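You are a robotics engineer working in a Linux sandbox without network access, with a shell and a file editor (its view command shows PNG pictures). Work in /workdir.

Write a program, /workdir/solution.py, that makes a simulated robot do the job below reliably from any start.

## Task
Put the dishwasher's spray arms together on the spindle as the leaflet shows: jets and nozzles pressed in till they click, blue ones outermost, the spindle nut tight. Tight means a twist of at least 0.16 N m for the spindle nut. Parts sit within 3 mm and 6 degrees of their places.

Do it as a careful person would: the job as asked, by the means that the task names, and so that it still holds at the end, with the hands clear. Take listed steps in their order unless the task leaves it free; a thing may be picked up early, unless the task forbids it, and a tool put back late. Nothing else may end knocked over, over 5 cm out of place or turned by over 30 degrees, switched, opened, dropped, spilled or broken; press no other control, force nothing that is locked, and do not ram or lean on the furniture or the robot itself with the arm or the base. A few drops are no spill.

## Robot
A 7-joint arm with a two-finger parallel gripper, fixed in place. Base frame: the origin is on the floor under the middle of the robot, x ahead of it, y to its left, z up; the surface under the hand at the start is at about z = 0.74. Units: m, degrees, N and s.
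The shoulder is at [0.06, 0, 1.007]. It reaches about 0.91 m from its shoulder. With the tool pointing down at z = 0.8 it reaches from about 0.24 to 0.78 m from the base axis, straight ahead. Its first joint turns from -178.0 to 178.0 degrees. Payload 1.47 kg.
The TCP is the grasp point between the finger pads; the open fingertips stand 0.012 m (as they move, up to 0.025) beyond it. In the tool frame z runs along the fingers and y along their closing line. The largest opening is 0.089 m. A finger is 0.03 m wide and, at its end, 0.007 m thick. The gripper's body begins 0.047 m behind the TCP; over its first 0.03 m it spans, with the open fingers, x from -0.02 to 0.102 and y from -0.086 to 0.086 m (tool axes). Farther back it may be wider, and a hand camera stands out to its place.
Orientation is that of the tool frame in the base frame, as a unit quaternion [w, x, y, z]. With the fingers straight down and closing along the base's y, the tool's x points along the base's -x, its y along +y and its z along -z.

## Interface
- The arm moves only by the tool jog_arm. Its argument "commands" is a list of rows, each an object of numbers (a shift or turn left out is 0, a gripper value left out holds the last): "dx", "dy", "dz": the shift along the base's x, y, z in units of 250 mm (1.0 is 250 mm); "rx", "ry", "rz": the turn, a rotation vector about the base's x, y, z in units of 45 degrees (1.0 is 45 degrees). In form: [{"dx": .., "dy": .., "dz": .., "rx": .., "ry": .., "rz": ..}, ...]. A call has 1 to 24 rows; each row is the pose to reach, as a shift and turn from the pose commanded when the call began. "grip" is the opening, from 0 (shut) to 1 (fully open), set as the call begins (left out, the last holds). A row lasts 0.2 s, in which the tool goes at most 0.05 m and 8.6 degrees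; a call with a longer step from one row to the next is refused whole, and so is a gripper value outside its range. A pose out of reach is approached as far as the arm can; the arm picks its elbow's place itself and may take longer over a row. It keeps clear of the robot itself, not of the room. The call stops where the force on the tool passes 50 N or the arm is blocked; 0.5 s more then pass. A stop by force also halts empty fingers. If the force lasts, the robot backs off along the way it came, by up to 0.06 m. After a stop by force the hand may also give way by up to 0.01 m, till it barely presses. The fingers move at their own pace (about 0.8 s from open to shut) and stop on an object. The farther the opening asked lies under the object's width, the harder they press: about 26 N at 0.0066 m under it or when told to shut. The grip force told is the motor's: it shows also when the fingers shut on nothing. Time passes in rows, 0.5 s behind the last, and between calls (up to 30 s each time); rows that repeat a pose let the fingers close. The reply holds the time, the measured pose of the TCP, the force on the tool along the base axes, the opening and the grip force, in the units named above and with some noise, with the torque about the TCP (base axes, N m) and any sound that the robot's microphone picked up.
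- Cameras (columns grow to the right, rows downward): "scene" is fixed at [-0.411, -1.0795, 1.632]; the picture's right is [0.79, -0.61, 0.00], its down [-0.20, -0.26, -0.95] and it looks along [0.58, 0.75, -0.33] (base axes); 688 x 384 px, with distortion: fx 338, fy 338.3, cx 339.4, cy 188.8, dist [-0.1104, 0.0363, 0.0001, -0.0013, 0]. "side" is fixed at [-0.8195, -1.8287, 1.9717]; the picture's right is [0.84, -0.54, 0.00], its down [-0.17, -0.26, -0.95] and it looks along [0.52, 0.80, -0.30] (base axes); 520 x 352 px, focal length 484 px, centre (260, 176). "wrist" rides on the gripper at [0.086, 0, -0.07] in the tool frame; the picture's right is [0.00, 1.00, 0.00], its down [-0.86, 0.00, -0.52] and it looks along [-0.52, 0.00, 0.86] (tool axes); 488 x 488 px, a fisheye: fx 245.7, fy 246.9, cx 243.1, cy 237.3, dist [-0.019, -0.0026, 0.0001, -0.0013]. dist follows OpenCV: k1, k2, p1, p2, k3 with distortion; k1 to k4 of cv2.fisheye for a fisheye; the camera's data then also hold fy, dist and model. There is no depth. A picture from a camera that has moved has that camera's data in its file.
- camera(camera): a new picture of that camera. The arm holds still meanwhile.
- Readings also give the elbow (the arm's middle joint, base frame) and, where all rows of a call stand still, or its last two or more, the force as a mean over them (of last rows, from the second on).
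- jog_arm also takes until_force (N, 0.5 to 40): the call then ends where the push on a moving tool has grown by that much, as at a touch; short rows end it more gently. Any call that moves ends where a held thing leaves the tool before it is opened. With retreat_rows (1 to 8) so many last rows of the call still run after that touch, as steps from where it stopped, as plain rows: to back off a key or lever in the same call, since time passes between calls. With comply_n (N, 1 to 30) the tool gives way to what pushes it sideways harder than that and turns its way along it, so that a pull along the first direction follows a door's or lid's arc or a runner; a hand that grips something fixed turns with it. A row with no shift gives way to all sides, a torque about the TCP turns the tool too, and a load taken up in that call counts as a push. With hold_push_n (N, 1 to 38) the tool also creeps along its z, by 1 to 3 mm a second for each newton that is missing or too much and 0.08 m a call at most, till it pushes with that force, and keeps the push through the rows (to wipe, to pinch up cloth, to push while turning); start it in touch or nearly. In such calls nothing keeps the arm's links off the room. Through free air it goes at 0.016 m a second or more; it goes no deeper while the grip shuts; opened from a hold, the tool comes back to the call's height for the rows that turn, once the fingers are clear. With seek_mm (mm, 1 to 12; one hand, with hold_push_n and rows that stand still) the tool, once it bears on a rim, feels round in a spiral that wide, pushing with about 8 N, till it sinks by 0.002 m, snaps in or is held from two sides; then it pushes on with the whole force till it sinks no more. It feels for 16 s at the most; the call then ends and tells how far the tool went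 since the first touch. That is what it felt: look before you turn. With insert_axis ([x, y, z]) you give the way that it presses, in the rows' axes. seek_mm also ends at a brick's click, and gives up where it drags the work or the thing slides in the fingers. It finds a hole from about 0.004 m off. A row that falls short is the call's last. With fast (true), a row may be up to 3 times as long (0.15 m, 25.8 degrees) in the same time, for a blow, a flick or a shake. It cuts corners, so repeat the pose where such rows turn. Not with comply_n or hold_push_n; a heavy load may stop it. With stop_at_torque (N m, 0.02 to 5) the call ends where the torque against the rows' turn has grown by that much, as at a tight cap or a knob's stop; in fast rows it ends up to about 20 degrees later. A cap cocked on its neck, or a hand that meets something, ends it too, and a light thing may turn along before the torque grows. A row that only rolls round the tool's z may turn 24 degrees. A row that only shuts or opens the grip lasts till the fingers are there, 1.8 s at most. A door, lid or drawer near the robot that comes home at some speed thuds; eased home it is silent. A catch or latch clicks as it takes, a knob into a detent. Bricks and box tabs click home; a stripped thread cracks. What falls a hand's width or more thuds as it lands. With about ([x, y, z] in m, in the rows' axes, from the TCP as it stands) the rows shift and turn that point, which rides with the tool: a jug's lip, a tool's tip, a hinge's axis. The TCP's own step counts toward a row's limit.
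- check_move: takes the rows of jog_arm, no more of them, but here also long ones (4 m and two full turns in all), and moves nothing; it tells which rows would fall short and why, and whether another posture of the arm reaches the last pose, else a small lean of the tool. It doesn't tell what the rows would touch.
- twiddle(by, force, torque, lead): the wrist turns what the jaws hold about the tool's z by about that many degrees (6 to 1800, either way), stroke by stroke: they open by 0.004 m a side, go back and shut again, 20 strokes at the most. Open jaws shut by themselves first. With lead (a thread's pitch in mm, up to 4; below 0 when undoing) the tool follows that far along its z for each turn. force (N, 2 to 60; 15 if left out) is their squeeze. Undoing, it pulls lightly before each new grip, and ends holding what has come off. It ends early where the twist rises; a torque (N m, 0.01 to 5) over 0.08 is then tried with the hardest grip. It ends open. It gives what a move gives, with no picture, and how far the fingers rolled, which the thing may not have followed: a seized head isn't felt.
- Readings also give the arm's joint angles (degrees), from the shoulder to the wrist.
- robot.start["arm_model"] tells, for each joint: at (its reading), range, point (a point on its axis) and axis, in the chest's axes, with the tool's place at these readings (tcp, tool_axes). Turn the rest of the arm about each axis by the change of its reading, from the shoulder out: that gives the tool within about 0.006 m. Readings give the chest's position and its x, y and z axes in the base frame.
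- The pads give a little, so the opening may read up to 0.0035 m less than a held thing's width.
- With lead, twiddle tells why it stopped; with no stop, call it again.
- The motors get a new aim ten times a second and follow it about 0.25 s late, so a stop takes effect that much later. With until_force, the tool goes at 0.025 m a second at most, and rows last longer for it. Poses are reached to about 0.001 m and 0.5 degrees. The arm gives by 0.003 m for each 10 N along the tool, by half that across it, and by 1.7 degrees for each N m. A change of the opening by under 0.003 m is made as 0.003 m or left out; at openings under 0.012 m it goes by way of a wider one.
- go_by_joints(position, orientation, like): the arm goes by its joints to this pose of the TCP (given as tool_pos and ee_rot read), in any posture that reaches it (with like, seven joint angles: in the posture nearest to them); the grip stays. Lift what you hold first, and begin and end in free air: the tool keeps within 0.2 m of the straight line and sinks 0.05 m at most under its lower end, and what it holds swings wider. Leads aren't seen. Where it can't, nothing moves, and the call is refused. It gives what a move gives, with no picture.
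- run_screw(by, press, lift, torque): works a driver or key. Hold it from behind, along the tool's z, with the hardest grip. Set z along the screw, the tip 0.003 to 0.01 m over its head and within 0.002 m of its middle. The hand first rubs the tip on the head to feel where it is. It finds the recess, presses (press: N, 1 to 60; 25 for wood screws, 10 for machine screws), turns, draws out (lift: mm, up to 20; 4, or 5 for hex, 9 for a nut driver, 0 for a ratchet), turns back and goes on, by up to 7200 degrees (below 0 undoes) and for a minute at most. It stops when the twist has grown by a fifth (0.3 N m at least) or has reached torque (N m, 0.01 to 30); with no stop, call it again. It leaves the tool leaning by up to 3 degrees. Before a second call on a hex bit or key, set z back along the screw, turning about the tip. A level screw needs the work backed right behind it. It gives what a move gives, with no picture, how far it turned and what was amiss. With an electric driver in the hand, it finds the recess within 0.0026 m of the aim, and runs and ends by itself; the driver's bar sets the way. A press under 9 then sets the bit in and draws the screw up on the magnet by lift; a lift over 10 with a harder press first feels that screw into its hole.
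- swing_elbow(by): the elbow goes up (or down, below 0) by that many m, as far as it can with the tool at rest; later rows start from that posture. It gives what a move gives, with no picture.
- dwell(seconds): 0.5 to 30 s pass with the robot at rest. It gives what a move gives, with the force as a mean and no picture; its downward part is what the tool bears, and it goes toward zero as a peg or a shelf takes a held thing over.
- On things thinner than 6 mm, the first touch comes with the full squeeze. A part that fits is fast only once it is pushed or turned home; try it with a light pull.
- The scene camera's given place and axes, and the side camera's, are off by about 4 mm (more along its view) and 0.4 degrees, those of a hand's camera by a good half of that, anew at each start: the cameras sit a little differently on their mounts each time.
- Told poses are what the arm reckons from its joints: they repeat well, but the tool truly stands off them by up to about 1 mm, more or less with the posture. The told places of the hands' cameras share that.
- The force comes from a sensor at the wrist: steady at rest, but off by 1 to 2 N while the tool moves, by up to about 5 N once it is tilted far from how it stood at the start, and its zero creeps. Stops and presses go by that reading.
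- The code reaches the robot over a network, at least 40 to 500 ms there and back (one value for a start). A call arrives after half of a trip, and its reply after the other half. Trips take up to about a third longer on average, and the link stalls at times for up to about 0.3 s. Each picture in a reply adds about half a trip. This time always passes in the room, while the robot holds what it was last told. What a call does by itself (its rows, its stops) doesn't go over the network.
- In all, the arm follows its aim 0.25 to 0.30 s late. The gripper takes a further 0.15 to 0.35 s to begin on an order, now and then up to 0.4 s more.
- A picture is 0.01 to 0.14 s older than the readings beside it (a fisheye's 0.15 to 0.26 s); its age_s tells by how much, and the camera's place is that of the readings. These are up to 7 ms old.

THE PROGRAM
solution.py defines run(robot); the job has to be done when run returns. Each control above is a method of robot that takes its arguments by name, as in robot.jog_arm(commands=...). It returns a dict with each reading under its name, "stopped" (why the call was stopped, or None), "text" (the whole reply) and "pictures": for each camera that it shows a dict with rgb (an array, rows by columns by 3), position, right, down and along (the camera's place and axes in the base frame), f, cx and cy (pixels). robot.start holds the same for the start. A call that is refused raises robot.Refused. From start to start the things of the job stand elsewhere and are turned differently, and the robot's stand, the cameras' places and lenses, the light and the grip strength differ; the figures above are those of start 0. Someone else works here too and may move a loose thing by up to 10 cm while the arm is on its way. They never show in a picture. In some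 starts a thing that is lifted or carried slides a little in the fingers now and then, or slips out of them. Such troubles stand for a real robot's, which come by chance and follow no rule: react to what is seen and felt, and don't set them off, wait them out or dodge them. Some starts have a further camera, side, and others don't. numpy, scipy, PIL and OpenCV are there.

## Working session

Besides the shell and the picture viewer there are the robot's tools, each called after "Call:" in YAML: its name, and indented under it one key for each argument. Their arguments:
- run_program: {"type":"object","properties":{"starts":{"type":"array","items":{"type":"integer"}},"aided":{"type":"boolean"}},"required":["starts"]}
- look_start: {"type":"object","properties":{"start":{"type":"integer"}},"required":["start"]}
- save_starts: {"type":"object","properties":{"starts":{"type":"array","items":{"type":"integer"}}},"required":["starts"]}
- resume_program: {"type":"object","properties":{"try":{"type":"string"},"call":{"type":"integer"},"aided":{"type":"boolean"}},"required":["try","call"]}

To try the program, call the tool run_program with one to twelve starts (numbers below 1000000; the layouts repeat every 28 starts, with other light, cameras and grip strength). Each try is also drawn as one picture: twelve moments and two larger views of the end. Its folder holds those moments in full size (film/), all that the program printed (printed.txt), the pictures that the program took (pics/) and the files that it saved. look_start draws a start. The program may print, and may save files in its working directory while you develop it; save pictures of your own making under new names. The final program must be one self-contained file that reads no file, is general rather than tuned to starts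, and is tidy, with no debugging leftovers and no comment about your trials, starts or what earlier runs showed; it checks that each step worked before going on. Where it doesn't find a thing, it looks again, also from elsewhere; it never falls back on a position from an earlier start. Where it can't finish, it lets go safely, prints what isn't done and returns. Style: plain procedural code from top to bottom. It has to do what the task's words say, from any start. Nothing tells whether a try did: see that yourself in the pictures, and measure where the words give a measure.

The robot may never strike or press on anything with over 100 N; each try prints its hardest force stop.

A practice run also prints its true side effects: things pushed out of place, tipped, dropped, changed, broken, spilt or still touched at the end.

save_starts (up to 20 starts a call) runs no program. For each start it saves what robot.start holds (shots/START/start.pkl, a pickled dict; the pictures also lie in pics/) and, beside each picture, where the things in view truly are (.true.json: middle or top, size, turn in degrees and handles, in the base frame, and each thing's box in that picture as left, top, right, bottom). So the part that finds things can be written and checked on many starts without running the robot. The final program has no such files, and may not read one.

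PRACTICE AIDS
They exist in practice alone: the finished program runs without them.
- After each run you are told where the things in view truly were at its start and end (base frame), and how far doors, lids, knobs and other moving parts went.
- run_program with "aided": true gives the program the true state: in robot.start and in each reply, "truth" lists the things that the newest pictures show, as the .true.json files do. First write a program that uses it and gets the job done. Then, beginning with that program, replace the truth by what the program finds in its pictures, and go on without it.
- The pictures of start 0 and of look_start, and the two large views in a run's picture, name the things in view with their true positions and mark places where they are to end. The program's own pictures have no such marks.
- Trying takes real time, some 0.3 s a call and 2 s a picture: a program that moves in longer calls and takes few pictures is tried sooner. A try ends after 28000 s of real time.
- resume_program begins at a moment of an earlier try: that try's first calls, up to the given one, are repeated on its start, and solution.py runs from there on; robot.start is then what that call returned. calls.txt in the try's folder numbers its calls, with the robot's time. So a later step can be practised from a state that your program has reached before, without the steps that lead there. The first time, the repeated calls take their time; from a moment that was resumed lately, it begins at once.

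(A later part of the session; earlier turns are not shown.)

```bash
cd /workdir && cat runs/018_start9/log.txt | cut -c1-360
```

```text
1 149.2s run<<module><_run_code  [0.6294, -0.2047, 0.8175] F[0.2, -0.4, 0.7] w0.0176  
    0.92] | moment: [0.1, 0.14, -0.02] | width: 0.0176 | grip_force: 28.2 | joint angles: [-97.3, 83.3, 63.8, 121.2, 126.2, 39.3, 142.3] | elbow: [0.069, -0.2971, 1.018] | joints allow a turn about the tool's z of: [70.0, -360.0] | chest position: [-0.0, -0.0, 1.0069] | chest axes: [[1.0, 0.0, 0.0], [0.0, 1.0, 0.0], [0.0, 0.0, 1.0]]
2 150.5s run<<module><_run_code  [0.6302, -0.2046, 0.8157] F[0.3, -0.5, 4.2] w0.0176  
    
3 151.9s run<<module><_run_code  [0.6307, -0.2044, 0.8153] F[0.3, -0.7, 8.5] w0.0176  
    
4 153.3s run<<module><_run_code  [0.6312, -0.2047, 0.8144] F[0.0, -0.2, 12.0] w0.0176  
    
5 PIC p1 look<run<<module>
    T wide wash arm [0.65, -0.105, 0.798] -90.00 4 [0.774, 0.821]
    T grey wash jet [0.65, -0.205, 0.8] 177.00 5 [0.787, 0.813]
6 155.2s run<<module><_run_code  [0.632, -0.2047, 0.813] F[-0.2, -0.6, 16.4] w0.018  ['heard: snap']
    
7 PIC p2 look<run<<module>
    T wide wash arm [0.65, -0.105, 0.798] -90.00 4 [0.774, 0.822]
    T grey wash jet [0.65, -0.205, 0.799] 177.00 4 [0.787, 0.812]
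8 157.0s run<<module><_run_code  [0.6327, -0.2046, 0.8124] F[-0.3, -0.8, 21.2] w0.018  
    
9 PIC p3 look<run<<module>
    T wide wash arm [0.65, -0.105, 0.798] -89.00 4 [0.774, 0.822]
    T grey wash jet [0.651, -0.205, 0.799] 177.00 4 [0.786, 0.812]
10 158.8s run<<module><_run_code  [0.6337, -0.2048, 0.8119] F[-1.1, -0.4, 24.9] w0.018  
    
11 PIC p4 look<run<<module>
    T wide wash arm [0.65, -0.105, 0.798] -89.00 4 [0.773, 0.822]
    T grey wash jet [0.652, -0.205, 0.799] 177.00 3 [0.786, 0.812]
12 160.7s run<<module><_run_code  [0.6342, -0.2048, 0.8117] F[-2.1, 0.4, 31.1] w0.018  
    
13 PIC p5 look<run<<module>
    T wide wash arm [0.65, -0.105, 0.798] -88.00 4 [0.773, 0.823]
    T grey wash jet [0.653, -0.205, 0.799] 178.00 4 [0.786, 0.812]
14 162.7s run<<module><_run_code  [0.6291, -0.2043, 0.8206] F[0.4, 0.3, -2.6] w0.018  
15 PIC p6 look<run<<module>
    T wide wash arm [0.65, -0.106, 0.797] -91.00 1 [0.783, 0.812]
    T grey wash jet [0.647, -0.205, 0.807] 177.00 0 [0.795, 0.819]
16 164.5s run<<module><_run_code  [0.6295, -0.2043, 0.8245] F[0.3, 0.2, -2.7] w0.018  
17 PIC p7 look<run<<module>
    T wide wash arm [0.65, -0.106, 0.801] -91.00 1 [0.786, 0.816]
    T grey wash jet [0.648, -0.205, 0.811] 177.00 0 [0.799, 0.823]
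18 166.3s grip<let_go<run {'grip': 0.29279279279279274} [0.6296, -0.2044, 0.8244] F[0.3, -0.1, -0.1] w0.0264  
19 167.6s run<<module><_run_code  [0.6294, -0.2045, 0.8644] F[0.3, -0.3, 0.3] w0.0264  
20 PIC p8 look<run<<module>
    T wide wash arm [0.65, -0.105, 0.797] -91.00 0 [0.785, 0.809]
    T grey wash jet [0.648, -0.205, 0.805] 177.00 0 [0.793, 0.817]
21 169.2s run<<module><_run_code  [0.6303, -0.2046, 0.8656] F[0.5, -0.3, 0.1] w0.0264  
    d [ 0.5  -0.53  1.28] err [ 0.4   0.43 -0.08]
22 170.2s run<<module><_run_code  [0.6302, -0.2046, 0.8656] F[0.5, -0.2, -0.1] w0.0264  
    again [ 0.3   0.43 -0.08]
23 171.4s run<<module><_run_code  [0.6297, -0.2056, 0.8664] F[0.4, -0.1, 0.2] w0.0264  
    d [ 0.04 -0.21  0.07] err [-0.24 -0.36  0.65]
24 172.6s run<<module><_run_code  [0.6348, -0.2018, 0.864] F[0.2, 0.1, 0.3] w0.0264  
    d [ 5.22  3.79 -1.41] err [-0.36 -0.35 -0.35]
25 173.7s run<<module><_run_code  [0.6348, -0.2018, 0.8641] F[0.4, -0.1, 0.3] w0.0264  
    d [-0.51 -0.25  0.01] err [ 0.15 -0.1  -0.25]
26 174.7s run<<module><_run_code  [0.6348, -0.2018, 0.8641] F[0.4, 0.2, 0.4] w0.0264  
    again [ 0.15 -0.1  -0.25]
27 175.9s run<<module><_run_code  [0.6253, -0.2023, 0.8621] F[0.3, 0.0, 0.3] w0.0264  
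    d [-9.3  -0.88 -2.49] err [-0.05  0.28  0.24]
28 177.1s run<<module><_run_code  [0.6253, -0.2023, 0.8622] F[0.2, 0.0, 0.4] w0.0264  
    d [-0.29 -0.22 -0.06] err [0.24 0.5  0.4 ]
29 178.3s run<<module><_run_code  [0.6271, -0.1985, 0.8613] F[0.3, -0.4, 0.0] w0.0264  
    d [ 1.65  4.17 -0.26] err [ 0.39  0.13 -0.24]
30 179.3s run<<module><_run_code  [0.6271, -0.1986, 0.8613] F[0.2, -0.4, 0.1] w0.0264  
    again [ 0.39  0.03 -0.24]
31 180.5s run<<module><_run_code  [0.6271, -0.1986, 0.8613] F[0.2, -0.4, 0.1] w0.0264  
    d [ 0.55 -0.27  0.07] err [-0.15  0.29 -0.31]
32 182.1s run<<module><_run_code  [0.6304, -0.1985, 0.8604] F[0.3, 0.0, 0.1] w0.0264  
    d [ 3.61  0.38 -1.49] err [-0.47  0.02  0.27]
33 183.7s run<<module><_run_code  [0.6304, -0.1985, 0.8604] F[0.1, 0.0, 0.2] w0.0264  
    d [-0.37 -0.18  0.04] err [-0.1   0.2   0.23]
34 184.7s run<<module><_run_code  [0.6304, -0.1985, 0.8604] F[0.0, -0.2, 0.2] w0.0264  
    again [-0.1   0.2   0.23]
35 186.2s run<<module><_run_code  [0.6267, -0.1994, 0.8604] F[0.2, -0.1, 0.3] w0.0264  
    d [-4.04 -0.84 -0.32] err [0.24 0.14 0.55]
36 187.8s run<<module><_run_code  [0.6267, -0.1994, 0.8604] F[0.2, -0.4, 0.4] w0.0264  
    d [0.22 0.09 0.07] err [0.02 0.05 0.48]
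37 189.4s run<<module><_run_code  [0.6237, -0.1995, 0.8616] F[0.2, -0.3, 0.0] w0.0264  
    d [-2.62 -0.52  1.57] err [-0.36  0.47  0.11]
38 190.4s run<<module><_run_code  [0.6237, -0.1995, 0.8616] F[0.2, -0.3, 0.0] w0.0264  
    again [-0.36  0.47  0.11]
39 192.0s run<<module><_run_code  [0.6246, -0.1997, 0.8615] F[0.4, -0.1, 0.1] w0.0264  
    d [ 0.6 -0.5  0.3] err [-0.06  0.77 -0.29]
```

```bash
cd /workdir && cat tmp/t11.py && time python3 tmp/t12.py
```

```text
import pickle,glob,sys,time
sys.path.insert(0,'/workdir'); import build; exec(compile(build.src,'src','exec'))
np.set_printoptions(precision=1,suppress=True,linewidth=170)
NAMES={'ring':'bearing ring','spacer':'spacer sleeve','nut':'spindle nut','grey jet':'grey wash jet','blue jet':'blue drive jet','nozzle':'brass rinse nozzle','wide arm':'wide wash arm','narrow arm':'narrow rinse arm'}
def views_of(d,names):
    rs=[pickle.load(open(f'{d}/{n}.pkl','rb')) for n in names]
    return [make_view(r['pictures']['wrist'],np.array(r['pose']['tool_pos']),r['pose']['width']) for r in rs],rs
def prep(d):
    WORLD.update(eye=CAMERA_AT,axes=CAMERA_AXES,fixed={'table':block((0.65,0,0.64),(0.42,1.5,0.1))},parts=[],held=None)
    V,rs=views_of(d,['s0','s3','s8']); calibrate(V,rs[0]['pose']['width']); WORLD['now']=rs[0]['pose']
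    V,rs=views_of(d,[f's{i}' for i in range(1,11)])
    T={}
    for r in rs:
        for t in r['truth']: T[t['name'],tuple(t['centre'])]=t
    return V,list(T.values())
if __name__=='__main__':
  for d in sorted(glob.glob('runs/01[34]_*')):
    V,T=prep(d); map_fixtures(V); map_arms(V,ARMS); map_surroundings(V); sp=WORLD['spindle']
    P=small_parts(V,*WORLD['area']); print(d,len(P),'min good %.2f'%min(p['merit'] for p in P[:13]),[round((p['p'][2]-.74)*1e3,1) for p in WORLD['parts']]); used=set()
    for p in P:
        c=middle_of(p); t=min(T,key=lambda t:norm(c-t['centre'])); e=(c-t['centre'])/MM; ok=NAMES[p['kind']]==t['name'] and norm(e)<3
        if ok: used.add(id(t))
        else: print('    BAD',p['kind'],(c-sp)/MM,'Rz %.2f'%p['R'][2,2],'m %.2f s %.2f'%(p['merit'],p['support']),t['name'],e)
    for t in T:
        if t['name'] in list(NAMES.values())[:6] and id(t) not in used: print('    MISSED',t['name'],t['centre'],t['tilt'])
    WORLD['parts']+=P[:13]; pickle.dump(WORLD,open(f'tmp/W{d[5:]}.pkl','wb'))
013_start1.pkl 13s wi:0.2(25) na:0.0(0) ri:2.5(38) bl:4.7(5) bl:1.6(0) no:2.0(0) gr:1.9(0) gr:3.9(0) 
     NO grey jet [-15.8  77.9] r=0.58 move ok 0.0 w=18
     sp:0.1(0) no:2.2(0) nu:0.1(12) 
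     NO nozzle [-17.8 136.5] r=0.57 move ok 0.0 w=15
     no:2.0(0) 
     NO grey jet [ 69.8 -10.5] r=0.67 move ok 3.9 w=24
    
013_start11.pkl 16s wi:0.6(38) na:0.0(0) 
     NO blue jet [ 28.3 170.6] r=0.64 move ok 0.0 w=18
     gr:1.6(0) sp:0.0(0) gr:4.3(6) gr:1.8(0) no:2.0(0) no:2.2(5) 
     NO nozzle [-35.9  96. ] r=0.56 move ok 0.0 w=15
     ri:2.4(38) nu:0.4(0) 
     NO nozzle [  9.5 108.4] r=0.61 move ok 0.0 w=15
     
     NO grey jet [156.6 330.9] r=0.82 move ok 0.8 w=18
     bl:3.3(25)
013_start3.pkl 12s wi:0.6(25) na:1.4(12) bl:2.1(0) 
     NO blue jet [ 51.5 369.1] r=0.79 move ok 0.3 w=18
     no:1.0(0) gr:1.1(5) 
     NO grey jet [  40.3 -127.6] r=0.63 move ok 0.0 w=24
     ri:2.7(38) no:1.3(0) nu:0.0(0) sp:0.0(0) 
     NO nozzle [ 54.6 128.3] r=0.68 move ok 0.0 w=15
     
     NO nozzle [ 66.5 169.6] r=0.71 move ok 0.4 w=15
     
     NO grey jet [ 28.  182.6] r=0.68 move ok 0.0 w=18
     gr:6.0(5)
013_start4.pkl 12s wi:0.4(5) na:0.1(0) 
     NO blue jet [ 48.7 106.8] r=0.67 move ok 0.3 w=18
     bl:1.0(5) no:1.9(0) gr:0.9(5) 
     NO grey jet [-24.9 341.7] r=0.71 move ok 0.1 w=24
     
     NO nozzle [ -2.5 126.1] r=0.63 move ok 0.1 w=15
     sp:0.0(0) no:2.7(6) gr:1.0(5) 
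     NO nozzle [ 35.  -46.3] r=0.63 move ok 6.5 w=23
     nu:0.0(0) gr:1.2(5) ri:2.5(38)
014_start0.pkl 13s wi:0.4(5) na:4.9(26) sp:0.1(0) 
     NO blue jet [13.9 95.8] r=0.61 move ok 0.0 w=18
     
     NO nozzle [-27.3 -92.4] r=0.64 move ok 0.0 w=15
     ri:2.6(38) 
     NO blue jet [124.8 -61. ] r=0.76 move ok 0.2 w=18
     gr:1.8(0) no:2.9(0) no:1.8(0) gr:2.3(0) gr:6.7(10) gr:2.0(5) 
     NO nut [ -19.  -160.8] r=0.68 move ok 0.1 w=32
     
     NO nozzle [203.4 171.3] r=0.79 move ok 3.0 w=23
    
014_start13.pkl 13s wi:0.4(5) na:0.7(25) ri:2.2(38) 
     NO nozzle [ 43.7 116.8] r=0.63 move ok 0.0 w=15
     gr:1.6(0) no:4.7(5) gr:1.5(5) no:2.0(0) 
     NO spacer [  -5.3 -111.7] r=0.62 move ok 0.0 w=24
     
     NO nozzle [156.6 325.5] r=0.78 move ok 0.9 w=23
     bl:1.7(0) gr:1.9(0) 
     NO blue jet [-24.5  49.4] r=0.57 move ok 4.3 w=18
     nu:0.1(0) 
     NO grey jet [-93.1 209.4] r=0.51 STUCK
    
014_start15.pkl 19s wi:1.3(26) na:1.0(6) bl:8.8(12) 
     NO blue jet [-46.4 168.2] r=0.54 move ok 0.0 w=18
     no:3.0(5) 
     NO grey jet [ -1.7 129.1] r=0.59 move ok 0.1 w=18
     
     NO grey jet [169.8 325.4] r=0.78 move ok 0.2 w=18
     no:2.4(0) gr:2.8(6) no:7.8(12) sp:0.1(0) 
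     NO ring [  42.3 -118.4] r=0.69 move ok 0.0 w=36
     nu:0.6(25) 
     NO nozzle [-36.8  68.3] r=0.56 move ok 0.0 w=15
     
     NO grey jet [55.7 -5. ] r=0.67 move ok 0.0 w=18
    
014_start18.pkl 12s wi:0.4(5) na:2.1(12) gr:1.7(0) bl:7.0(12) gr:2.6(6) 
     NO grey jet [  9.  161.1] r=0.60 move ok 0.0 w=18
     ri:2.8(38) no:2.2(0) 
     NO blue jet [-9.8 89.7] r=0.58 move ok 0.0 w=18
     
     NO grey jet [-140.6  251.7] r=0.47 STUCK
     no:1.9(0) no:2.5(0) nu:0.4(0) sp:0.8(0) no:10.3(12)
014_start22.pkl 14s wi:0.2(25) na:2.5(6) bl:3.7(0) 
     NO blue jet [  2.4 141.9] r=0.59 move ok 0.0 w=18
     ri:2.7(38) no:2.0(0) gr:1.6(0) no:2.3(0) 
     NO grey jet [-49.7  32.3] r=0.54 move ok 0.8 w=24
     gr:1.7(0) 
     NO nozzle [21.8 91.7] r=0.61 move ok 0.0 w=15
     no:2.0(0) 
     NO spacer [  -4.7 -177.5] r=0.65 move ok 0.0 w=24
     nu:0.1(0) 
     NO grey jet [139.3 293.8] r=0.75 STUCK
    
014_start25.pkl 11s wi:0.4(5) na:2.0(13) 
     NO blue jet [128.6 205.5] r=0.74 move ok 1.0 w=24
     bl:3.6(0) no:3.9(0) gr:1.7(0) gr:1.7(0) 
     NO grey jet [105.9 114. ] r=0.70 move ok 0.0 w=24
     no:2.1(0) 
     NO nozzle [220.4 340. ] r=0.86 move ok 10.2 w=15
     sp:0.1(0) 
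     NO grey jet [-141.6  227.7] r=0.48 move ok 0.3 w=24
     no:2.1(0) nu:0.0(0) ri:2.1(38)
014_start7.pkl 15s wi:0.2(25) na:5.3(12) 
     NO blue jet [ -6.8 -69.1] r=0.67 move ok 0.4 w=24
     bl:1.8(5) sp:0.1(0) no:1.7(0) no:3.0(0) 
     NO grey jet [197.2 250.4] r=0.84 move ok 1.0 w=18
     no:8.2(12) gr:1.6(5) 
     NO grey jet [-24.4  90.4] r=0.62 move ok 0.0 w=18
     
     NO grey jet [  2.9 134.2] r=0.64 move ok 0.0 w=18
     no:1.7(0) ri:2.6(38) nu:0.0(0)
014_start9.pkl 15s wi:0.4(5) na:0.0(0) bl:2.7(6) no:3.4(0) bl:2.6(6) ri:2.6(38) gr:4.0(0) no:2.0(0) 
     NO grey jet [-55.8  89.5] r=0.53 move ok 0.0 w=18
     gr:2.4(0) 
     NO grey jet [159.3 240.9] r=0.76 move ok 0.2 w=18
     
     NO nozzle [ 10.6 125.6] r=0.60 move ok 0.0 w=15
     
     NO nozzle [211.5 257.9] r=0.82 move ok 4.7 w=23
     sp:0.2(0) nu:2.4(0)
real	2m44.192s
user	2m39.711s
sys	0m4.452s
```

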